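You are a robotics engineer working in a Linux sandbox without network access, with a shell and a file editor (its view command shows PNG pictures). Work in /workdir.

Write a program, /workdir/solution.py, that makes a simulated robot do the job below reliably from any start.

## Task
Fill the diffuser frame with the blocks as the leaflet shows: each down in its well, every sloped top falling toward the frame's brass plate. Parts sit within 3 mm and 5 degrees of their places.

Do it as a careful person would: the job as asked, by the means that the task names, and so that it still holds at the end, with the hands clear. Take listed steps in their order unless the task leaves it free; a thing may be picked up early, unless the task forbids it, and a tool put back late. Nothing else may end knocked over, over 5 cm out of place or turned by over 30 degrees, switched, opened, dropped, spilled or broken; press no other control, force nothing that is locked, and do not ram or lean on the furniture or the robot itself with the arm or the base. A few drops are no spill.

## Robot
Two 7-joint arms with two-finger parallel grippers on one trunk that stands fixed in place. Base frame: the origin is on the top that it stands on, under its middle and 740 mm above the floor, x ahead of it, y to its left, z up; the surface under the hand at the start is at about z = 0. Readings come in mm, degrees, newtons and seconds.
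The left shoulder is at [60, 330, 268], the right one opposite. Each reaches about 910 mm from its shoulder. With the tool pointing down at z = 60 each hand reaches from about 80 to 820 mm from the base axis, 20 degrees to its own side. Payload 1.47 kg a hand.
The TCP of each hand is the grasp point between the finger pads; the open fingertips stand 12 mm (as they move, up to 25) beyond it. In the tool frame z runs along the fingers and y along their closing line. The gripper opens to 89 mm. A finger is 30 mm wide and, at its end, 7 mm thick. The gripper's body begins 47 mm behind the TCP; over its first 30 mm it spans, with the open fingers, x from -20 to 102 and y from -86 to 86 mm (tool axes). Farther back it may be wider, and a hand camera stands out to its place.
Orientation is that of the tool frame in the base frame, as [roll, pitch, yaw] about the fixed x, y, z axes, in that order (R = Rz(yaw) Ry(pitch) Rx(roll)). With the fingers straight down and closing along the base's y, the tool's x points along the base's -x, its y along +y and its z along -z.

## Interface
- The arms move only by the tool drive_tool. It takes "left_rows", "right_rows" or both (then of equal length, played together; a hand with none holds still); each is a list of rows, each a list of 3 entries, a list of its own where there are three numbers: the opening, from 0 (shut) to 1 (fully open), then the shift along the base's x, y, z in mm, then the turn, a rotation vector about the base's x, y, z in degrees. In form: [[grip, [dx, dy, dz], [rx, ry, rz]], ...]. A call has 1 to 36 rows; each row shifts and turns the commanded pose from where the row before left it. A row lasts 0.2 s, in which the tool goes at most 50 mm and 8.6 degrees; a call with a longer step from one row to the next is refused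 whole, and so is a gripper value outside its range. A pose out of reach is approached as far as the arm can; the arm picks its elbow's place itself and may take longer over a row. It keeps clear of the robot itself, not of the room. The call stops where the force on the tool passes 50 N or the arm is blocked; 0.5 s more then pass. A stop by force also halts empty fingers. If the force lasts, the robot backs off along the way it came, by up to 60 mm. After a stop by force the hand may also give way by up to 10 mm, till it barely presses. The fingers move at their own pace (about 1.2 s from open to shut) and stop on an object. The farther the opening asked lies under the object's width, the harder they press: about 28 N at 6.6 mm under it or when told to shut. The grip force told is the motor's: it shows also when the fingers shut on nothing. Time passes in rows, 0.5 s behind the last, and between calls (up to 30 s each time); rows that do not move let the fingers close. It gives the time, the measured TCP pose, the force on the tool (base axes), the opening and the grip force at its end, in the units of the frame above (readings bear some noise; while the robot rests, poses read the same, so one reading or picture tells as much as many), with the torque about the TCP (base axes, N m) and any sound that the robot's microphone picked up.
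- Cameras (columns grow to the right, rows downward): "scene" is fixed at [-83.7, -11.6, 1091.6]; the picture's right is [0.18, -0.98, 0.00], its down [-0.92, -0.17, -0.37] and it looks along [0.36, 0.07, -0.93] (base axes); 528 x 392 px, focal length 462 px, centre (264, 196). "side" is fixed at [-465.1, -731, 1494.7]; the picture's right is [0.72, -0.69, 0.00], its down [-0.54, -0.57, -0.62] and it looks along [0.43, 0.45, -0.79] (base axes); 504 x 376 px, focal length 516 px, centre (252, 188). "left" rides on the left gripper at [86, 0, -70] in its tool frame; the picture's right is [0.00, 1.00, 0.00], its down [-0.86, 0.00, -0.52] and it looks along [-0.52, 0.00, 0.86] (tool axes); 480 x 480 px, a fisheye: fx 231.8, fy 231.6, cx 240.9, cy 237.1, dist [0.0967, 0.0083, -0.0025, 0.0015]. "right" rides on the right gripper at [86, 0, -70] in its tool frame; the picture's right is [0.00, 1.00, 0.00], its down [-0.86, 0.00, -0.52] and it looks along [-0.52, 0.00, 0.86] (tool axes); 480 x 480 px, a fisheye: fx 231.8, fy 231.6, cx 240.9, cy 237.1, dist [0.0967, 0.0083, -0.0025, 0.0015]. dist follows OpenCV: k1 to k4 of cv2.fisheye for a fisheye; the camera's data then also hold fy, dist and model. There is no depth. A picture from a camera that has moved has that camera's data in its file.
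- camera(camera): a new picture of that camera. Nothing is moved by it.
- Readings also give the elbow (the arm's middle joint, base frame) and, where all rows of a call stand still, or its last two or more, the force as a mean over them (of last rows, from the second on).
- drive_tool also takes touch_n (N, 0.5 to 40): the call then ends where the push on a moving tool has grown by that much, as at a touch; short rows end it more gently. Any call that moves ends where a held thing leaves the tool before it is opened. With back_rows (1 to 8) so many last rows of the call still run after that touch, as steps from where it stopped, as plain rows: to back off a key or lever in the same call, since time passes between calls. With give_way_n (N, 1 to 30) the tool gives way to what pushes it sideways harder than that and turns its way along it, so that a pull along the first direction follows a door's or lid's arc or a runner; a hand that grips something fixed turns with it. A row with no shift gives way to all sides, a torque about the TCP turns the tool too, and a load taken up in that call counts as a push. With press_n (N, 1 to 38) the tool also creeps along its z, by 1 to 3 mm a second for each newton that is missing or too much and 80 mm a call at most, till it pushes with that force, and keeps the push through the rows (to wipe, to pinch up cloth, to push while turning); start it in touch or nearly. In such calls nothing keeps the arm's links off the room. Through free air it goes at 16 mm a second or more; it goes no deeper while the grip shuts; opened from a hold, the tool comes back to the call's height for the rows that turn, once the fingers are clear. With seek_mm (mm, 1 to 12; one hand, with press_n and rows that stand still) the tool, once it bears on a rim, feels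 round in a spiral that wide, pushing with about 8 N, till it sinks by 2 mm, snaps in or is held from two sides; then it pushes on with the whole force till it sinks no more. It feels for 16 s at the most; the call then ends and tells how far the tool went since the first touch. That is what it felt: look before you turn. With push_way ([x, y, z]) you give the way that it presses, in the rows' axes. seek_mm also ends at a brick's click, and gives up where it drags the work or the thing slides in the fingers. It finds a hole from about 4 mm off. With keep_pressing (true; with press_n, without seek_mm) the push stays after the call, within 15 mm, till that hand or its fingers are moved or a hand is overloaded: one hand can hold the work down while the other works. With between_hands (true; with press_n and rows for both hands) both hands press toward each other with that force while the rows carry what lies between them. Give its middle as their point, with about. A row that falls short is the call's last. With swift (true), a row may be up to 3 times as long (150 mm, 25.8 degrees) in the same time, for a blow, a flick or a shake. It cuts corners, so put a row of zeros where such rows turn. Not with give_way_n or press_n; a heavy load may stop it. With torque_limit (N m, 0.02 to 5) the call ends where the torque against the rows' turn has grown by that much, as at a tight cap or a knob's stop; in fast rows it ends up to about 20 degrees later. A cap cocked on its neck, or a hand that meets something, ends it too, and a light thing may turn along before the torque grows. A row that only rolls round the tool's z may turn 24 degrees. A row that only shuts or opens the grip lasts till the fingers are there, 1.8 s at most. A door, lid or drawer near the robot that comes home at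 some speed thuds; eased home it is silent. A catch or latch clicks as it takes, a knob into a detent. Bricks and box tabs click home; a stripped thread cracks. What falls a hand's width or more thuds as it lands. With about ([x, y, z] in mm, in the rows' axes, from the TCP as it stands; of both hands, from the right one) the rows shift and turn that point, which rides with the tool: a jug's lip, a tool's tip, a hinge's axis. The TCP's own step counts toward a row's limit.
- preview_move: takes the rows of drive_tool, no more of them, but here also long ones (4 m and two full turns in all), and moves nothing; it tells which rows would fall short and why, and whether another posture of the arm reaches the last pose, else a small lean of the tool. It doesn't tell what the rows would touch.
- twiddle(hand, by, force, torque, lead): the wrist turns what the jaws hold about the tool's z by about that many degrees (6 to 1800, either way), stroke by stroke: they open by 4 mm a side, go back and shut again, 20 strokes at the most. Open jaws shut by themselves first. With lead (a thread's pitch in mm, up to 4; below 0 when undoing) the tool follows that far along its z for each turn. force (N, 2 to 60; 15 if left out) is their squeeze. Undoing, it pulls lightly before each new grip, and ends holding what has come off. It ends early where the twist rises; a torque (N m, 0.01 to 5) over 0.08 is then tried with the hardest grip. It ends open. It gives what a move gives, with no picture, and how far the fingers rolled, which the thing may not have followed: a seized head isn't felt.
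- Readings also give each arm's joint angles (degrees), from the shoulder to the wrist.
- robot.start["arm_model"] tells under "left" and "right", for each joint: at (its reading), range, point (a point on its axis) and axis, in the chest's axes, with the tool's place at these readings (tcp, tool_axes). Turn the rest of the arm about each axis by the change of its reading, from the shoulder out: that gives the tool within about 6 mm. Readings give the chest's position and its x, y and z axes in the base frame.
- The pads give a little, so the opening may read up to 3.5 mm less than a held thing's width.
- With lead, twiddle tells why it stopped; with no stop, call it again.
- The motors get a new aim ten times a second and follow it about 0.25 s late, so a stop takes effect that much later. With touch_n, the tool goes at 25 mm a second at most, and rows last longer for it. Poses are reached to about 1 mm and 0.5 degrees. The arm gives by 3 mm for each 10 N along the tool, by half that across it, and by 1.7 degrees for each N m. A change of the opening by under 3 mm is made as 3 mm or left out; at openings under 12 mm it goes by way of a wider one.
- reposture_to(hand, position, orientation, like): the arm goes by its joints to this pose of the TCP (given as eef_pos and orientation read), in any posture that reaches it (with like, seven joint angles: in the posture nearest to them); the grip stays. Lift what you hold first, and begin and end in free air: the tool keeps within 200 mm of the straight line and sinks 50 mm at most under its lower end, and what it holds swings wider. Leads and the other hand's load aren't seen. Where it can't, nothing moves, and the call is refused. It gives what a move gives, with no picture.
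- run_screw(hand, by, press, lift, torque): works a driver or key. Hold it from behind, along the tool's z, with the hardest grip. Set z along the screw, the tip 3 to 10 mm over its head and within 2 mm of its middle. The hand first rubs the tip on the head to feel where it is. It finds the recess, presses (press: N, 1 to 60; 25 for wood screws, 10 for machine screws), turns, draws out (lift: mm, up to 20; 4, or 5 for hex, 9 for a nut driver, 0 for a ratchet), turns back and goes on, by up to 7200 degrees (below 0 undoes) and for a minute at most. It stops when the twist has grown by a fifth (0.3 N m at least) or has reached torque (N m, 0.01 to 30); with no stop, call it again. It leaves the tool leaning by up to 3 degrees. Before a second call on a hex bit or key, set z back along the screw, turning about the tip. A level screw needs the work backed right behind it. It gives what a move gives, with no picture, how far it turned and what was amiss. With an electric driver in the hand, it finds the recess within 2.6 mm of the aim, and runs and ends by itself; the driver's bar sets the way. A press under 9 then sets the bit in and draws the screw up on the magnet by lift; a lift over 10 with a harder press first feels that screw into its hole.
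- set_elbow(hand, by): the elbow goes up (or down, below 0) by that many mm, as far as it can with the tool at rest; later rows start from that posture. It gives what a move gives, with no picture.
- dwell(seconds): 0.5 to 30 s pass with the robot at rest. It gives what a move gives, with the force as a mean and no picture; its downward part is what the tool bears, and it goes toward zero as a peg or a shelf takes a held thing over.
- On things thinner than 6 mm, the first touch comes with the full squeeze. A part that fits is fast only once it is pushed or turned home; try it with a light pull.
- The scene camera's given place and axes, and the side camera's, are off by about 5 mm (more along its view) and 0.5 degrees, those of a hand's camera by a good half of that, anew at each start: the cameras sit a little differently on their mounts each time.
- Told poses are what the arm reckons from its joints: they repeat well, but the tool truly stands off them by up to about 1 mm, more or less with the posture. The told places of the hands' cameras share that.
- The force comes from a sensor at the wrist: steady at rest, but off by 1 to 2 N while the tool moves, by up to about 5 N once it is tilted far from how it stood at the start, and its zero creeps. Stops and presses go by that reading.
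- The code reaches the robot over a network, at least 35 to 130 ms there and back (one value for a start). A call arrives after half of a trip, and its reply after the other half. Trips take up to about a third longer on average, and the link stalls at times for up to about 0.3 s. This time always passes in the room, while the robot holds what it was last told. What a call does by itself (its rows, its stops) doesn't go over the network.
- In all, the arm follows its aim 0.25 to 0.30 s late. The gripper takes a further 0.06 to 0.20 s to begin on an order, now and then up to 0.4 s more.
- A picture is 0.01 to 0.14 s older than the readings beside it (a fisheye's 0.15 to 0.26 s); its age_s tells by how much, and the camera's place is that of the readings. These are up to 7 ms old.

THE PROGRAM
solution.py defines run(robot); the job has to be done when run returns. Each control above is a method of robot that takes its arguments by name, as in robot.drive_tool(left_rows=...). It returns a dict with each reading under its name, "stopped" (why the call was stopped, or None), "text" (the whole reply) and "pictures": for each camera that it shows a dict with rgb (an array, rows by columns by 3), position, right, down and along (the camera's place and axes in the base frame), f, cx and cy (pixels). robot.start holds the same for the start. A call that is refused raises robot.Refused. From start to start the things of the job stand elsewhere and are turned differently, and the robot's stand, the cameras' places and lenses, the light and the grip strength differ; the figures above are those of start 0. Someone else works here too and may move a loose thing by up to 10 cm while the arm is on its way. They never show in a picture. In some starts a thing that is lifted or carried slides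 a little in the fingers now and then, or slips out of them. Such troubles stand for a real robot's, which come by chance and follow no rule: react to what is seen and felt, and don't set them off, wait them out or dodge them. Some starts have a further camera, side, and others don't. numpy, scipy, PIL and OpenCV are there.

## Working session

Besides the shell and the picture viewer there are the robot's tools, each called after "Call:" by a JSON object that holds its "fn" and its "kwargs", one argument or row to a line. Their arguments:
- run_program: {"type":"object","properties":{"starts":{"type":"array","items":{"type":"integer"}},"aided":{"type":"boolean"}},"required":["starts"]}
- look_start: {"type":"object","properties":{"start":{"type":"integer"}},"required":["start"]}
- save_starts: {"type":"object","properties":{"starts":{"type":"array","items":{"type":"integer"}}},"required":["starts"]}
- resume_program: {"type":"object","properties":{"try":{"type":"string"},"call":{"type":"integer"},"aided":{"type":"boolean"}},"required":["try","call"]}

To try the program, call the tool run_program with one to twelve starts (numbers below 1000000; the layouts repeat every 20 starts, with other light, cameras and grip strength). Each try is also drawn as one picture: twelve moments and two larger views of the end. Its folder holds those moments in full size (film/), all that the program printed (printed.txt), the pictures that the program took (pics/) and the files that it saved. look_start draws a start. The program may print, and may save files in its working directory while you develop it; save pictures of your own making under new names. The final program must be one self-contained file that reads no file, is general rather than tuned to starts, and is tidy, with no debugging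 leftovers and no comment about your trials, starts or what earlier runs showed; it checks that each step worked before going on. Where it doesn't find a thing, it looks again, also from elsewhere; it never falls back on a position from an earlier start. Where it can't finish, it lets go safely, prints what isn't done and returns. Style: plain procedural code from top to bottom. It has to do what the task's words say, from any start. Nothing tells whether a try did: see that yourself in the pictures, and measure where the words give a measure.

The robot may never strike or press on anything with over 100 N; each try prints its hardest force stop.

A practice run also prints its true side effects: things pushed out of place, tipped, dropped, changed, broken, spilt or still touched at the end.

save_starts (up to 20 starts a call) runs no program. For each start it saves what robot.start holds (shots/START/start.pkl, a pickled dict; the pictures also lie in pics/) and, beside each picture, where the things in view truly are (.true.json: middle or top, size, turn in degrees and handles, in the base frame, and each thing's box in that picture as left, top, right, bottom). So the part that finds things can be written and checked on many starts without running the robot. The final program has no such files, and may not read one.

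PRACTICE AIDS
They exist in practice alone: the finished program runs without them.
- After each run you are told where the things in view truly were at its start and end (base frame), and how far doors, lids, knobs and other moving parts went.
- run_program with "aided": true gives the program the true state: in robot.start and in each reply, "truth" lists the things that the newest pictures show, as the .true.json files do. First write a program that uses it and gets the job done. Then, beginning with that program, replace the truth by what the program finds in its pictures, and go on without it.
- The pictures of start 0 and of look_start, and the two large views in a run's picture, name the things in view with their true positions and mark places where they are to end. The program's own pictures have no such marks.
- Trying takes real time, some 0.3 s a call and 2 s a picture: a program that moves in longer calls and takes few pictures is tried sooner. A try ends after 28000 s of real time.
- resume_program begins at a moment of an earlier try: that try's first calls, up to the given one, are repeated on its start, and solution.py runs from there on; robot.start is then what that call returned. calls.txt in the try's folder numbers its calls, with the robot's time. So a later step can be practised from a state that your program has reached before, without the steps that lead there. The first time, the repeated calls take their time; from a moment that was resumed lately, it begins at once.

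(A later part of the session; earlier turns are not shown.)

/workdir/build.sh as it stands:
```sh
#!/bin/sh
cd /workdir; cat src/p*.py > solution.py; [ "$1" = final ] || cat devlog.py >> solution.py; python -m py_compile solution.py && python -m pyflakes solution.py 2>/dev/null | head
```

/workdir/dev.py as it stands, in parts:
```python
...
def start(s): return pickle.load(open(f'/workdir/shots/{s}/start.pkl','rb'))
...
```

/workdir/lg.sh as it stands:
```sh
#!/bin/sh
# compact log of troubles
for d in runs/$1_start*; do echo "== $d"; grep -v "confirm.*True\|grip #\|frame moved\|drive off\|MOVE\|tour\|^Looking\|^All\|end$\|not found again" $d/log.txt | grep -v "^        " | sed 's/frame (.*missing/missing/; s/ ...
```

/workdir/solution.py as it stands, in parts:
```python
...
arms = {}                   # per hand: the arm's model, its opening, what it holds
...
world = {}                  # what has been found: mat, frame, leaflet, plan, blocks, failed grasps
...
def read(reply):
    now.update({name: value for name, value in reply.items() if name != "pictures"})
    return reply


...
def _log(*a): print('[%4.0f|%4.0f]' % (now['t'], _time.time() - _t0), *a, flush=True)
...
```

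Call:
{"fn": "run_program", "kwargs": {
  "starts": [49,52,45,59,46,54,50,56],
  "aided": true
}}

```text
start 49: the program ran to its end; ended at 1147 s after 606 calls; force stops 0; side effects: none; picture: runs/016_start49/film.png
truly, at the start (base frame, mm): diffuser block middle [224.0, -93.0, 31.0], turned -94.0 degrees; diffuser block middle [319.0, 382.0, 44.0], turned 89.0 degrees; diffuser block middle [319.0, -178.0, 56.0], turned 6.0 degrees; diffuser block middle [319.0, 297.0, 31.0], turned -175.0 degrees; diffuser block middle [122.0, -2.0, 20.0], turned -118.0 degrees; diffuser block middle [431.0, -70.0, 44.0], turned -70.0 degrees; diffuser block middle [74.0, -207.0, 20.0], turned 6.0 degrees; diffuser block middle [224.0, 382.0, 31.0], turned -93.0 degrees; diffuser block middle [414.0, 382.0, 69.0], turned -6.0 degrees; diffuser block middle [414.0, -178.0, 56.0], turned -177.0 degrees; diffuser block middle [319.0, 467.0, 56.0], turned -94.0 degrees; diffuser block middle [224.0, 297.0, 31.0], turned -174.0 degrees; diffuser block middle [283.0, -351.0, 61.0], turned 167.0 degrees; diffuser block middle [168.0, 515.0, 44.0], turned 92.0 degrees; diffuser block middle [319.0, -93.0, 31.0], turned -180.0 degrees; diffuser leaflet middle [574.0, 102.0, 133.0], turned -90.0 degrees
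truly, at the end (base frame, mm): diffuser block middle [283.0, 57.0, 43.0], turned -90.0 degrees; diffuser block middle [329.0, 192.0, 56.0], turned -90.0 degrees; diffuser block middle [329.0, 11.0, 68.0], turned -90.0 degrees; diffuser block middle [284.0, 192.0, 43.0], turned -90.0 degrees; diffuser block middle [283.0, 12.0, 56.0], turned -90.0 degrees; diffuser block middle [374.0, 57.0, 56.0], turned -90.0 degrees; diffuser block middle [375.0, 101.0, 81.0], turned -90.0 degrees; diffuser block middle [329.0, 102.0, 43.0], turned -90.0 degrees; diffuser block middle [330.0, 147.0, 81.0], turned -90.0 degrees; diffuser block middle [284.0, 102.0, 68.0], turned -90.0 degrees; diffuser block middle [375.0, 192.0, 68.0], turned -90.0 degrees; diffuser block middle [374.0, 147.0, 43.0], turned -90.0 degrees; diffuser block middle [329.0, 56.0, 81.0], turned -90.0 degrees; diffuser block middle [284.0, 147.0, 56.0], turned -90.0 degrees; diffuser block middle [375.0, 11.0, 43.0], turned -90.0 degrees; diffuser frame middle [329.0, 102.0, 22.0], turned -90.0 degrees
All blocks are in their wells.

start 52: the program ran to its end; ended at 1317 s after 724 calls; force stops 0; side effects: none; picture: runs/016_start52/film.png
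truly, at the start (base frame, mm): diffuser block middle [224.0, -143.0, 31.0], turned -94.0 degrees; diffuser block middle [192.0, 394.0, 44.0], turned 173.0 degrees; diffuser block middle [319.0, -228.0, 56.0], turned 6.0 degrees; diffuser block middle [319.0, 247.0, 31.0], turned -175.0 degrees; diffuser block middle [319.0, -313.0, 44.0], turned -90.0 degrees; diffuser block middle [420.0, -129.0, 44.0], turned -52.0 degrees; diffuser block middle [13.0, -227.0, 61.0], turned -139.0 degrees; diffuser block middle [224.0, 332.0, 31.0], turned -93.0 degrees; diffuser block middle [414.0, 332.0, 69.0], turned -6.0 degrees; diffuser block middle [104.0, -91.0, 20.0], turned 59.0 degrees; diffuser block middle [319.0, 417.0, 56.0], turned -94.0 degrees; diffuser block middle [224.0, 247.0, 31.0], turned -174.0 degrees; diffuser block middle [87.0, -147.0, 20.0], turned 38.0 degrees; diffuser block middle [195.0, 462.0, 44.0], turned -54.0 degrees; diffuser block middle [319.0, -143.0, 31.0], turned -180.0 degrees; diffuser leaflet middle [582.0, 45.0, 133.0], turned -90.0 degrees
truly, at the end (base frame, mm): diffuser block middle [284.0, 7.0, 43.0], turned -90.0 degrees; diffuser block middle [329.0, 142.0, 56.0], turned -89.0 degrees; diffuser block middle [330.0, -38.0, 68.0], turned -90.0 degrees; diffuser block middle [284.0, 142.0, 43.0], turned -90.0 degrees; diffuser block middle [284.0, -39.0, 56.0], turned -90.0 degrees; diffuser block middle [375.0, 7.0, 56.0], turned -90.0 degrees; diffuser block middle [329.0, 7.0, 81.0], turned -90.0 degrees; diffuser block middle [329.0, 53.0, 43.0], turned -90.0 degrees; diffuser block middle [330.0, 97.0, 81.0], turned -90.0 degrees; diffuser block middle [284.0, 52.0, 68.0], turned -90.0 degrees; diffuser block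 middle [374.0, 143.0, 68.0], turned -90.0 degrees; diffuser block middle [374.0, 97.0, 43.0], turned -90.0 degrees; diffuser block middle [375.0, 53.0, 81.0], turned -90.0 degrees; diffuser block middle [284.0, 97.0, 56.0], turned -90.0 degrees; diffuser block middle [374.0, -38.0, 43.0], turned -90.0 degrees
All blocks are in their wells.

start 45: the program ran to its end; ended at 1229 s after 665 calls; force stops 0; side effects: none; picture: runs/016_start45/film.png
truly, at the start (base frame, mm): diffuser block middle [224.0, -93.0, 31.0], turned -94.0 degrees; diffuser block middle [319.0, 382.0, 44.0], turned 89.0 degrees; diffuser block middle [319.0, -178.0, 56.0], turned 6.0 degrees; diffuser block middle [319.0, 297.0, 31.0], turned -175.0 degrees; diffuser block middle [319.0, -263.0, 44.0], turned -90.0 degrees; diffuser block middle [414.0, -93.0, 44.0], turned 2.0 degrees; diffuser block middle [77.0, -204.0, 61.0], turned -112.0 degrees; diffuser block middle [224.0, 382.0, 31.0], turned -93.0 degrees; diffuser block middle [414.0, 382.0, 69.0], turned -6.0 degrees; diffuser block middle [414.0, -178.0, 56.0], turned -177.0 degrees; diffuser block middle [154.0, 584.0, 20.0], turned -154.0 degrees; diffuser block middle [224.0, 297.0, 31.0], turned -174.0 degrees; diffuser block middle [85.0, -155.0, 20.0], turned 147.0 degrees; diffuser block middle [124.0, 438.0, 20.0], turned -64.0 degrees; diffuser block middle [319.0, -93.0, 31.0], turned -180.0 degrees; diffuser frame middle [329.0, 102.0, 22.0], turned -90.0 degrees
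truly, at the end (base frame, mm): diffuser block middle [283.0, 56.0, 43.0], turned -90.0 degrees; diffuser block middle [329.0, 192.0, 56.0], turned -90.0 degrees; diffuser block middle [329.0, 12.0, 68.0], turned -90.0 degrees; diffuser block middle [284.0, 192.0, 43.0], turned -90.0 degrees; diffuser block middle [284.0, 12.0, 56.0], turned -90.0 degrees; diffuser block middle [374.0, 57.0, 56.0], turned -90.0 degrees; diffuser block middle [328.0, 57.0, 81.0], turned -90.0 degrees; diffuser block middle [328.0, 102.0, 43.0], turned -90.0 degrees; diffuser block middle [330.0, 147.0, 81.0], turned -90.0 degrees; diffuser block middle [284.0, 102.0, 68.0], turned -90.0 degrees; diffuser block middle [375.0, 193.0, 68.0], turned -90.0 degrees; diffuser block middle [374.0, 147.0, 43.0], turned -90.0 degrees; diffuser block middle [374.0, 102.0, 81.0], turned -91.0 degrees; diffuser block middle [284.0, 148.0, 56.0], turned -90.0 degrees; diffuser block middle [374.0, 12.0, 43.0], turned -90.0 degrees; diffuser frame middle [328.0, 102.0, 22.0], turned -90.0 degrees
All blocks are in their wells.

start 59: the program ran to its end; ended at 1070 s after 591 calls; force stops 0; side effects: none; picture: runs/016_start59/film.png
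truly, at the start (base frame, mm): diffuser block middle [274.0, -143.0, 31.0], turned -94.0 degrees; diffuser block middle [369.0, 332.0, 44.0], turned 89.0 degrees; diffuser block middle [369.0, -228.0, 56.0], turned 6.0 degrees; diffuser block middle [369.0, 247.0, 31.0], turned -175.0 degrees; diffuser block middle [369.0, -313.0, 44.0], turned -90.0 degrees; diffuser block middle [454.0, -117.0, 44.0], turned 79.0 degrees; diffuser block middle [241.0, -354.0, 69.0], turned 21.0 degrees; diffuser block middle [274.0, 332.0, 31.0], turned -93.0 degrees; diffuser block middle [464.0, 332.0, 69.0], turned -6.0 degrees; diffuser block middle [464.0, -228.0, 56.0], turned -177.0 degrees; diffuser block middle [369.0, 417.0, 56.0], turned -94.0 degrees; diffuser block middle [274.0, 247.0, 31.0], turned -174.0 degrees; diffuser block middle [143.0, -257.0, 61.0], turned 178.0 degrees; diffuser block middle [170.0, 430.0, 20.0], turned -82.0 degrees; diffuser block middle [369.0, -143.0, 31.0], turned -180.0 degrees; diffuser frame middle [379.0, 52.0, 22.0], turned -90.0 degrees
truly, at the end (base frame, mm): diffuser block middle [334.0, 7.0, 43.0], turned -91.0 degrees; diffuser block middle [379.0, 143.0, 56.0], turned -90.0 degrees; diffuser block middle [379.0, -38.0, 68.0], turned -90.0 degrees; diffuser block middle [334.0, 142.0, 43.0], turned -90.0 degrees; diffuser block middle [333.0, -38.0, 56.0], turned -90.0 degrees; diffuser block middle [425.0, 7.0, 56.0], turned -90.0 degrees; diffuser block middle [425.0, 53.0, 81.0], turned -90.0 degrees; diffuser block middle [379.0, 52.0, 43.0], turned -90.0 degrees; diffuser block middle [380.0, 98.0, 81.0], turned -90.0 degrees; diffuser block middle [334.0, 52.0, 68.0], turned -90.0 degrees; diffuser block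 middle [424.0, 143.0, 68.0], turned -90.0 degrees; diffuser block middle [424.0, 98.0, 43.0], turned -90.0 degrees; diffuser block middle [379.0, 6.0, 81.0], turned -90.0 degrees; diffuser block middle [334.0, 97.0, 56.0], turned -90.0 degrees; diffuser block middle [425.0, -39.0, 43.0], turned -90.0 degrees
All blocks are in their wells.

start 46: the program ran to its end; ended at 1011 s after 568 calls; force stops 0; side effects: none; picture: runs/016_start46/film.png
truly, at the start (base frame, mm): diffuser block middle [274.0, -243.0, 31.0], turned -94.0 degrees; diffuser block middle [369.0, 232.0, 44.0], turned 89.0 degrees; diffuser block middle [369.0, -328.0, 56.0], turned 6.0 degrees; diffuser block middle [369.0, 147.0, 31.0], turned -175.0 degrees; diffuser block middle [369.0, -413.0, 44.0], turned -90.0 degrees; diffuser block middle [464.0, -243.0, 44.0], turned 2.0 degrees; diffuser block middle [162.0, -460.0, 61.0], turned -16.0 degrees; diffuser block middle [274.0, 232.0, 31.0], turned -93.0 degrees; diffuser block middle [464.0, 232.0, 69.0], turned -6.0 degrees; diffuser block middle [464.0, -328.0, 56.0], turned -177.0 degrees; diffuser block middle [369.0, 317.0, 56.0], turned -94.0 degrees; diffuser block middle [274.0, 147.0, 31.0], turned -174.0 degrees; diffuser block middle [148.0, -248.0, 20.0], turned 51.0 degrees; diffuser block middle [264.0, 395.0, 39.0], turned 71.0 degrees; diffuser block middle [369.0, -243.0, 31.0], turned -180.0 degrees; diffuser leaflet middle [624.0, -48.0, 133.0], turned -90.0 degrees
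truly, at the end (base frame, mm): diffuser block middle [334.0, -94.0, 43.0], turned -90.0 degrees; diffuser block middle [379.0, 43.0, 56.0], turned -90.0 degrees; diffuser block middle [379.0, -138.0, 68.0], turned -90.0 degrees; diffuser block middle [333.0, 43.0, 43.0], turned -89.0 degrees; diffuser block middle [334.0, -138.0, 56.0], turned -90.0 degrees; diffuser block middle [425.0, -93.0, 56.0], turned -90.0 degrees; diffuser block middle [379.0, -93.0, 81.0], turned -90.0 degrees; diffuser block middle [379.0, -48.0, 43.0], turned -90.0 degrees; diffuser block middle [379.0, -3.0, 81.0], turned -90.0 degrees; diffuser block middle [334.0, -48.0, 68.0], turned -90.0 degrees; diffuser block middle [424.0, 43.0, 68.0], turned -90.0 degrees; diffuser block middle [424.0, -3.0, 43.0], turned -90.0 degrees; diffuser block middle [425.0, -48.0, 81.0], turned -90.0 degrees; diffuser block middle [334.0, -3.0, 56.0], turned -90.0 degrees; diffuser block middle [425.0, -138.0, 43.0], turned -90.0 degrees
All blocks are in their wells.

start 54: the program ran to its end; ended at 1421 s after 744 calls; force stops 0; side effects: none; picture: runs/016_start54/film.png
truly, at the start (base frame, mm): diffuser block middle [224.0, -93.0, 31.0], turned -94.0 degrees; diffuser block middle [319.0, 382.0, 44.0], turned 89.0 degrees; diffuser block middle [319.0, -178.0, 56.0], turned 6.0 degrees; diffuser block middle [319.0, 297.0, 31.0], turned -175.0 degrees; diffuser block middle [319.0, -263.0, 44.0], turned -90.0 degrees; diffuser block middle [414.0, -93.0, 44.0], turned 2.0 degrees; diffuser block middle [188.0, -168.0, 69.0], turned 88.0 degrees; diffuser block middle [224.0, 382.0, 31.0], turned -93.0 degrees; diffuser block middle [81.0, 472.0, 20.0],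 turned 66.0 degrees; diffuser block middle [414.0, -178.0, 56.0], turned -177.0 degrees; diffuser block middle [319.0, 467.0, 56.0], turned -94.0 degrees; diffuser block middle [224.0, 297.0, 31.0], turned -174.0 degrees; diffuser block middle [29.0, -221.0, 61.0], turned 49.0 degrees; diffuser block middle [224.0, 467.0, 44.0], turned -177.0 degrees; diffuser block middle [319.0, -93.0, 31.0], turned -180.0 degrees; diffuser leaflet middle [581.0, 107.0, 133.0], turned -90.0 degrees
truly, at the end (base frame, mm): diffuser block middle [284.0, 57.0, 43.0], turned -90.0 degrees; diffuser block middle [284.0, 147.0, 56.0], turned -90.0 degrees; diffuser block middle [329.0, 12.0, 68.0], turned -90.0 degrees; diffuser block middle [283.0, 192.0, 43.0], turned -90.0 degrees; diffuser block middle [284.0, 12.0, 56.0], turned -90.0 degrees; diffuser block middle [375.0, 57.0, 56.0], turned -90.0 degrees; diffuser block middle [330.0, 56.0, 81.0], turned -90.0 degrees; diffuser block middle [329.0, 102.0, 43.0], turned -90.0 degrees; diffuser block middle [330.0, 147.0, 81.0], turned -90.0 degrees; diffuser block middle [284.0, 102.0, 68.0], turned -89.0 degrees; diffuser block middle [375.0, 193.0, 68.0], turned -90.0 degrees; diffuser block middle [374.0, 147.0, 43.0], turned -90.0 degrees; diffuser block middle [375.0, 103.0, 81.0], turned -90.0 degrees; diffuser block middle [329.0, 193.0, 56.0], turned -90.0 degrees; diffuser block middle [375.0, 11.0, 43.0], turned -90.0 degrees; diffuser frame middle [329.0, 102.0, 22.0], turned -90.0 degrees
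All blocks are in their wells.

start 50: the program ran to its end; ended at 1098 s after 595 calls; force stops 0; side effects: none; picture: runs/016_start50/film.png
truly, at the start (base frame, mm): diffuser block middle [224.0, -93.0, 31.0], turned -94.0 degrees; diffuser block middle [319.0, 382.0, 44.0], turned 89.0 degrees; diffuser block middle [319.0, -178.0, 56.0], turned 6.0 degrees; diffuser block middle [319.0, 297.0, 31.0], turned -175.0 degrees; diffuser block middle [319.0, -263.0, 44.0], turned -90.0 degrees; diffuser block middle [414.0, -93.0, 44.0], turned 2.0 degrees; diffuser block middle [113.0, -124.0, 61.0], turned -156.0 degrees; diffuser block middle [224.0, 382.0, 31.0], turned -93.0 degrees; diffuser block middle [414.0, 382.0, 69.0], turned -6.0 degrees; diffuser block middle [414.0, -178.0, 56.0], turned -177.0 degrees; diffuser block middle [213.0, 578.0, 20.0], turned -29.0 degrees; diffuser block middle [224.0, 297.0, 31.0], turned -174.0 degrees; diffuser block middle [203.0, -307.0, 69.0], turned 120.0 degrees; diffuser block middle [112.0, 465.0, 20.0], turned -88.0 degrees; diffuser block middle [319.0, -93.0, 31.0], turned -180.0 degrees; diffuser leaflet middle [574.0, 102.0, 133.0], turned -90.0 degrees
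truly, at the end (base frame, mm): diffuser block middle [283.0, 57.0, 43.0], turned -90.0 degrees; diffuser block middle [329.0, 192.0, 56.0], turned -90.0 degrees; diffuser block middle [329.0, 12.0, 68.0], turned -89.0 degrees; diffuser block middle [283.0, 192.0, 43.0], turned -90.0 degrees; diffuser block middle [284.0, 12.0, 56.0], turned -90.0 degrees; diffuser block middle [375.0, 57.0, 56.0], turned -90.0 degrees; diffuser block middle [329.0, 56.0, 81.0], turned -90.0 degrees; diffuser block middle [328.0, 101.0, 43.0], turned -90.0 degrees; diffuser block middle [329.0, 147.0, 81.0], turned -90.0 degrees; diffuser block middle [284.0, 102.0, 68.0], turned -90.0 degrees; diffuser block middle [374.0, 192.0, 68.0], turned -91.0 degrees; diffuser block middle [375.0, 148.0, 43.0], turned -90.0 degrees; diffuser block middle [374.0, 103.0, 81.0], turned -90.0 degrees; diffuser block middle [284.0, 148.0, 56.0], turned -90.0 degrees; diffuser block middle [375.0, 12.0, 43.0], turned -90.0 degrees; diffuser frame middle [328.0, 102.0, 22.0], turned -90.0 degrees
All blocks are in their wells.

start 56: the program ran to its end; ended at 1014 s after 538 calls; force stops 0; side effects: none; picture: runs/016_start56/film.png
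truly, at the start (base frame, mm): diffuser block middle [224.0, -93.0, 31.0], turned -94.0 degrees; diffuser block middle [193.0, 578.0, 20.0], turned 12.0 degrees; diffuser block middle [319.0, -178.0, 56.0], turned 6.0 degrees; diffuser block middle [319.0, 297.0, 31.0], turned -175.0 degrees; diffuser block middle [319.0, -263.0, 44.0], turned -90.0 degrees; diffuser block middle [414.0, -93.0, 44.0], turned 2.0 degrees; diffuser block middle [175.0, -170.0, 69.0], turned -130.0 degrees; diffuser block middle [224.0, 382.0, 31.0], turned -93.0 degrees; diffuser block middle [414.0, 382.0, 69.0], turned -6.0 degrees; diffuser block middle [414.0, -178.0, 56.0], turned -177.0 degrees; diffuser block middle [319.0, 467.0, 56.0], turned -94.0 degrees; diffuser block middle [224.0, 297.0, 31.0], turned -174.0 degrees; diffuser block middle [187.0, -305.0, 69.0], turned 151.0 degrees; diffuser block middle [184.0, 454.0, 44.0], turned -24.0 degrees; diffuser block middle [319.0, -93.0, 31.0], turned -180.0 degrees; diffuser leaflet middle [574.0, 102.0, 133.0], turned -90.0 degrees
truly, at the end (base frame, mm): diffuser block middle [283.0, 56.0, 43.0], turned -90.0 degrees; diffuser block middle [284.0, 147.0, 56.0], turned -90.0 degrees; diffuser block middle [330.0, 12.0, 68.0], turned -90.0 degrees; diffuser block middle [284.0, 193.0, 43.0], turned -90.0 degrees; diffuser block middle [285.0, 12.0, 56.0], turned -90.0 degrees; diffuser block middle [375.0, 57.0, 56.0], turned -90.0 degrees; diffuser block middle [329.0, 57.0, 81.0], turned -90.0 degrees; diffuser block middle [329.0, 103.0, 43.0], turned -90.0 degrees; diffuser block middle [329.0, 148.0, 81.0], turned -89.0 degrees; diffuser block middle [284.0, 103.0, 68.0], turned -90.0 degrees; diffuser block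 middle [374.0, 193.0, 68.0], turned -90.0 degrees; diffuser block middle [375.0, 147.0, 43.0], turned -90.0 degrees; diffuser block middle [375.0, 103.0, 81.0], turned -89.0 degrees; diffuser block middle [329.0, 193.0, 56.0], turned -90.0 degrees; diffuser block middle [375.0, 12.0, 43.0], turned -90.0 degrees; diffuser frame middle [329.0, 102.0, 22.0], turned -90.0 degrees
All blocks are in their wells.
```

```bash
cd /workdir && ./lg.sh 016 | grep -v "survey done.*missing \[0, 0, 0, 0\]" | grep -v "REPOSTURE None"
```

```text
== runs/016_start45
[ 289| 279]    GONE #38 white (224.1 382.6 30.9) yaw -93.2 tilt 0.0  | true [254.0, 325.0, 31.0] yaw -90.0 tilt 0 err [-29.9, 57.6, -0.1]
[ 289| 279] GET CLEAR left Trouble('the white block or one near it is not where it was')
== runs/016_start46
[ 792| 668]    REPOSTURE  the held thing left the tool;  [20.0, -32.0, -3.0, 139.0, -5.0, 83.0, -8.0] [19.0, -32.0, -2.0, 139.0, -4.0, 84.0, -7.0]
[ 794| 668] GET CLEAR right Trouble('the right arm stopped on its way:  the held thing left the tool; ')
== runs/016_start49
== runs/016_start50
== runs/016_start52
[ 414| 360] GET CLEAR right Trouble('the right hand stopped on its way up: stopped in row 5 (right hand): the held thing left the tool; ')
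[ 494| 416]    GONE #62 yellow (317.7 -313.3 43.4) yaw -90.2 tilt 0.0  | true [379.0, -292.0, 44.0] yaw -90.0 tilt 0 err [-61.3, -21.3, -0.6]
[ 494| 416] GET CLEAR right Trouble('the yellow block or one near it is not where it was')
[ 691| 561] GET CLEAR left Trouble('the left hand stopped on its way up: stopped in row 5 (left hand): the held thing left the tool; ')
== runs/016_start54
[ 479| 396]    REPOSTURE  the held thing left the tool;  [57.0, -12.0, 0.0, 129.0, -0.0, 63.0, 147.0] [36.0, -25.0, 1.0, 139.0, 0.0, 67.0, 127.0]
[ 481| 396] GET CLEAR right Trouble('the right arm stopped on its way:  the held thing left the tool; ')
[ 642| 576] GET CLEAR right Trouble("the yellow block can't be taken to its place in this grip")
[1091| 927]    REPOSTURE  the held thing left the tool;  [55.0, -1.0, 0.0, 110.0, -0.0, 72.0, 145.0] [53.0, -28.0, 1.0, 129.0, 0.0, 79.0, 55.0]
[1094| 927] GET CLEAR right Trouble('the right arm stopped on its way:  the held thing left the tool; ')
== runs/016_start56
== runs/016_start59
[ 100| 154]    GONE #18 white (368.9 -142.2 30.9) yaw -179.9 tilt 0.0  | true [341.0, -114.0, 31.0] yaw -179.0 tilt 0 err [27.9, -28.2, -0.1]
[ 100| 154] GET CLEAR right Trouble('the white block or one near it is not where it was')
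[ 929| 750]    REFUSED reposture_to it found no way there; nothing moved {'position': [325.0, -102.0, 341.0], 'like': [55.0, -1.0, -5.0, 99.0, -12.0, 
[ 929| 752]    REFUSED reposture_to it found no way there; nothing moved {'position': [325.0, -100.0, 317.0], 'like': [55.0, -1.0, -5.0, 104.0, -13.0,
```

```bash
cd /workdir && awk -F'[][|]' '($2+0>=470 && $2+0<=720) || ($2+0>=1080 && $2+0<=1200) || /^     /' runs/016_start54/log.txt | cut -c1-200 | grep -v "frame moved\|tour" ; echo; awk -F'[][|]' '($2+0>=890 && $2+0<=975)' runs/016_start59/log.txt | cut -c1-260| grep -v "frame moved\|tour"
```

```text
        blue (82.5 471.9 20.0) yaw 65.5 tilt 90.0  | true [81.0, 472.0, 20.0] yaw 66.0 tilt 90 err [1.5, -0.1, -0.0]
[ 470| 391]    confirm #55 True yellow None (318.8 -262.7 43.4) yaw -89.7 tilt 0.0 score 0.80 n 156 rolled [0.6]  | true [319.0, -263.0, 44.0] yaw -90.0 tilt 0 err [-0.2, 0.3, -0.6]
[ 479| 396]    REPOSTURE stopped (right hand): the held thing left the tool; the commanded pose is now the measured one [57.0, -12.0, 0.0, 129.0, -0.0, 63.0, 147.0] [36.0, -25.0, 1.0, 139.0, 0.0, 67.0
[ 481| 396] GET CLEAR right Trouble('the right arm stopped on its way: stopped (right hand): the held thing left the tool; the commanded pose is now the measured one')
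[ 530| 443] survey done #68 frame (329.5 101.5 8.0) yaw -90.0 tilt 0.0  | true [329.0, 102.0, 22.0] yaw -90.0 tilt 0 err [0.5, -0.5, 0.0] missing [0, 0, 0, 0] seated 7
        blue (82.3 472.0 20.0) yaw 65.5 tilt 90.0  | true [81.0, 472.0, 20.0] yaw 66.0 tilt 90 err [1.3, 0.0, -0.0]
        yellow (574.1 -344.0 20.0) yaw -129.7 tilt 90.0  | true [574.0, -344.0, 20.0] yaw -130.0 tilt 90 err [0.1, -0.0, -0.0]
[ 530| 447] MOVE yellow left (224.7 466.4 43.4) yaw -176.7 tilt 0.0 lean 0>0 across depth 41 open 60 cost -4.4 -> (-2, 0)
[ 546| 453]    confirm #68 True yellow None (224.4 466.5 43.4) yaw -176.7 tilt 0.0 score 0.87 n 81 rolled [0.64]  | true [224.0, 467.0, 44.0] yaw -177.0 tilt 0 err [0.4, -0.5, -0.6]
[ 554| 456]    confirm #69 True yellow None (224.1 466.4 43.4) yaw -177.0 tilt 0.0 score 0.82 n 162 rolled [0.59]  | true [224.0, 467.0, 44.0] yaw -177.0 tilt 0 err [0.1, -0.6, -0.6]
[ 567| 466]    grip #70 moved 1.8 [0.67, 0.51] (329.2 190.3 224.4) yaw -90.3 tilt 0.2  | true [328.0, 192.0, 224.0] yaw -90.0 tilt 0 err [1.2, -1.7, 0.4]
[ 576| 473]    grip #71 moved 1.1 [0.66, 0.57] (330.0 191.8 100.6) yaw -89.7 tilt 0.5  | true [328.0, 193.0, 101.0] yaw -90.0 tilt 0 err [2.0, -1.2, -0.4]
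[ 583| 476]    drive off [0.2, -0.1, 0.6] F [-0.9, 0.2, 2.4] w 40.0 None
[ 587| 479]    confirm #72 True yellow None (330.5 191.5 55.5) yaw -90.3 tilt 0.0 score 0.79 n 66 rolled [0.45]  | true [329.0, 193.0, 56.0] yaw -90.0 tilt 0 err [1.5, -1.5, -0.5]
[ 587| 556] MOVE yellow right (574.1 -344.0 20.0) yaw -129.7 tilt 90.0 lean 0>0 across depth 9 open 60 cost -2.1 -> (76.2 101.0 20.0) yaw -90.0 tilt 90.0
[ 625| 568]    confirm #73 True yellow None (574.2 -344.2 20.0) yaw -130.1 tilt 90.0 score 0.65 n 64 rolled [0.52]  | true [574.0, -344.0, 20.0] yaw -130.0 tilt 90 err [0.2, -0.2, -0.0]
[ 634| 572]    confirm #74 True yellow None (574.2 -343.5 20.0) yaw -129.9 tilt 90.0 score 0.54 n 137 rolled [0.45]  | true [574.0, -344.0, 20.0] yaw -130.0 tilt 90 err [0.2, 0.5, -0.0]
[ 642| 576] GET CLEAR right Trouble("the yellow block can't be taken to its place in this grip")
[ 652| 582]    drive off [0.7, -0.5, 37.7] F [0.5, -0.4, 1.3] w 40.0 stopped in row 5 (right hand): the force on the tool changed by as much as was asked; the 
[ 710| 621] survey done #87 frame (329.6 101.7 8.0) yaw -90.0 tilt 0.0  | true [329.0, 102.0, 22.0] yaw -90.0 tilt 0 err [0.6, -0.3, 0.0] missing [0, 0, 0, 0] seated 8
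        blue (83.0 471.2 20.0) yaw 65.3 tilt 90.0  | true [81.0, 472.0, 20.0] yaw 66.0 tilt 90 err [2.0, -0.8, -0.0]
        yellow (574.4 -343.6 20.0) yaw -130.6 tilt 90.0  | true [575.0, -344.0, 20.0] yaw -130.0 tilt 90 err [-0.6, 0.4, -0.0]
[ 710| 695] MOVE yellow left (574.4 -343.6 20.0) yaw -130.6 tilt 90.0 lean 30>30 across depth 46 open 60 cost -2.9 -> (363.7 308.5 28.0) yaw 0.0 tilt 90.0
[1082| 923]    confirm #119 True blue None (188.6 -167.7 68.4) yaw 87.9 tilt 0.0 score 0.78 n 204 rolled [0.63]  | true [188.0, -168.0, 69.0] yaw 88.0 tilt 0 err [0.6, 0.3, -0.6]
[1091| 927]    REPOSTURE stopped (right hand): the held thing left the tool; the commanded pose is now the measured one [55.0, -1.0, 0.0, 110.0, -0.0, 72.0, 145.0] [53.0, -28.0, 1.0, 129.0, 0.0, 79.0,
[1094| 927] GET CLEAR right Trouble('the right arm stopped on its way: stopped (right hand): the held thing left the tool; the commanded pose is now the measured one')
[1147| 958] survey done #132 frame (329.6 101.8 8.0) yaw -90.1 tilt 0.0  | true [329.0, 102.0, 22.0] yaw -90.0 tilt 0 err [0.6, -0.2, 0.0] missing [0, 0, 0, 0] seated 12
        blue (82.7 471.7 20.0) yaw 65.4 tilt 90.0  | true [81.0, 472.0, 20.0] yaw 66.0 tilt 90 err [1.7, -0.3, -0.0]
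[1147| 962] MOVE blue right (252.7 -72.1 68.4) yaw 6.7 tilt 0.0 lean 0>0 along depth 46 open 60 cost -4.7 -> (1, 0)
[1165| 969]    confirm #132 True blue None (252.5 -72.0 68.4) yaw 6.9 tilt 0.0 score 0.78 n 102 rolled [0.64]  | true [252.0, -72.0, 69.0] yaw 7.0 tilt 0 err [0.5, 0.0, -0.6]
[1173| 972]    confirm #133 True blue None (252.7 -72.0 68.4) yaw 6.7 tilt 0.0 score 0.80 n 204 rolled [0.63]  | true [252.0, -72.0, 69.0] yaw 7.0 tilt 0 err [0.7, -0.0, -0.6]
[1186| 980]    grip #134 moved 5.3 [0.73, 0.57] (330.0 56.9 244.5) yaw -89.9 tilt 1.0  | true [330.0, 56.0, 245.0] yaw -90.0 tilt 0 err [-0.0, 0.9, -0.5]
[1192| 985]    grip #135 moved 0.4 [0.75, 0.57] (328.8 54.0 175.9) yaw -90.4 tilt 0.1  | true [329.0, 54.0, 177.0] yaw -90.0 tilt 1 err [-0.2, -0.0, -1.1]

[ 890| 723]    grip #104 moved 1.1 [0.65, 0.57] (379.6 97.6 151.6) yaw -89.6 tilt 0.1  | true [380.0, 98.0, 153.0] yaw -89.0 tilt 1 err [-0.4, -0.4, -1.4]
[ 898| 726]    drive off [0.2, 0.1, 1.0] F [-0.7, 0.3, 2.3] w 40.0 None
[ 902| 729]    confirm #105 True blue None (379.3 97.0 80.0) yaw -90.4 tilt 0.0 score 0.71 n 80 rolled [0.42]  | true [379.0, 98.0, 81.0] yaw -90.0 tilt 0 err [0.3, -1.0, -1.0]
[ 902| 735] MOVE blue right (143.1 -256.8 60.4) yaw 178.5 tilt 0.0 lean 45>45 along depth 23 open 60 cost 1.0 -> (1, 0)
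[ 913| 740]    confirm #106 True blue None (142.9 -256.5 60.4) yaw 178.3 tilt 0.0 score 0.92 n 38 rolled [0.75]  | true [143.0, -257.0, 61.0] yaw 178.0 tilt 0 err [-0.1, 0.5, -0.6]
[ 921| 744]    confirm #107 True blue None (143.2 -256.5 60.4) yaw 178.5 tilt 0.0 score 0.89 n 76 rolled [0.7]  | true [143.0, -257.0, 61.0] yaw 178.0 tilt 0 err [0.2, 0.5, -0.6]
[ 929| 750]    REFUSED reposture_to it found no way there; nothing moved {'position': [325.0, -102.0, 341.0], 'like': [55.0, -1.0, -5.0, 99.0, -12.0, 111.0, 44.0]} [39.0, -38.0, -20.0, 141.0, 8.0, 116.0, -150.0]
[ 929| 752]    REFUSED reposture_to it found no way there; nothing moved {'position': [325.0, -100.0, 317.0], 'like': [55.0, -1.0, -5.0, 104.0, -13.0, 106.0, 42.0]} [39.0, -38.0, -20.0, 141.0, 8.0, 116.0, -150.0]
[ 941| 762]    grip #108 moved 2.1 [0.6, 0.41] (378.3 8.0 249.6) yaw -90.1 tilt 0.1  | true [380.0, 7.0, 251.0] yaw -90.0 tilt 0 err [-1.7, 1.0, -1.4]
[ 948| 768]    grip #109 moved 1.3 [0.69, 0.46] (377.3 5.3 177.4) yaw -90.1 tilt 0.5  | true [379.0, 4.0, 178.0] yaw -90.0 tilt 0 err [-1.7, 1.3, -0.6]
[ 956| 773]    drive off [-0.6, 0.4, 0.8] F [-1.3, 0.7, 2.5] w 40.0 None
[ 960| 776]    confirm #110 True blue None (377.2 6.9 80.1) yaw -90.0 tilt 0.0 score 0.90 n 38 rolled [0.63]  | true [379.0, 6.0, 81.0] yaw -90.0 tilt 0 err [-1.8, 0.9, -0.9]
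[ 960| 781] MOVE blue right (240.8 -354.3 68.4) yaw 20.4 tilt 0.0 lean 0>0 along depth 46 open 60 cost -4.0 -> (0, 1)
[ 970| 786]    confirm #111 True blue None (240.5 -353.6 68.4) yaw 20.6 tilt 0.0 score 0.78 n 102 rolled [0.64]  | true [241.0, -354.0, 69.0] yaw 21.0 tilt 0 err [-0.5, 0.4, -0.6]
```

```bash
cd /workdir && cat > devdrop.py <<'EOF'

# ======== development only: drops over the frame
_bring_down = bring_down
_drops = {}
def bring_down(robot, hand, target, well):
    if 'rnd' not in _drops:
        _drops['rnd'] = rnd = np.random.default_rng(int(robot.start['pictures']['scene']['rgb'].sum()))
        _drops['at'] = set(rnd.choice(np.arange(5, 15), 2, replace=False).tolist())
    n = sum(bool(b['well']) for b in world['blocks'])
    if well and n in _drops['at']:
        _drops['at'].discard(n); rnd = _drops['rnd']
        shift = rnd.uniform(-45, 45, 2); shift = np.append(shift, 0)
        read(robot.drive_tool(**{hand + '_rows': [[0, list(shift / 3), [0, 0, float(rnd.uniform(-8, 8))]]] * 3}))
        read(robot.drive_tool(**{hand + '_rows': [[0.75, [0, 0, 0], [0, 0, 0]]] * 2}))
        read(robot.drive_tool(**{hand + '_rows': [[0, [0, 0, 0], [0, 0, 0]]] * 2}))
        _log('INJECTED DROP', n, arms[hand]['load']['colour'])
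    return _bring_down(robot, hand, target, well)
EOF
./build.sh && cat devdrop.py >> solution.py && python -m py_compile solution.py
```

```text
(no output)
```

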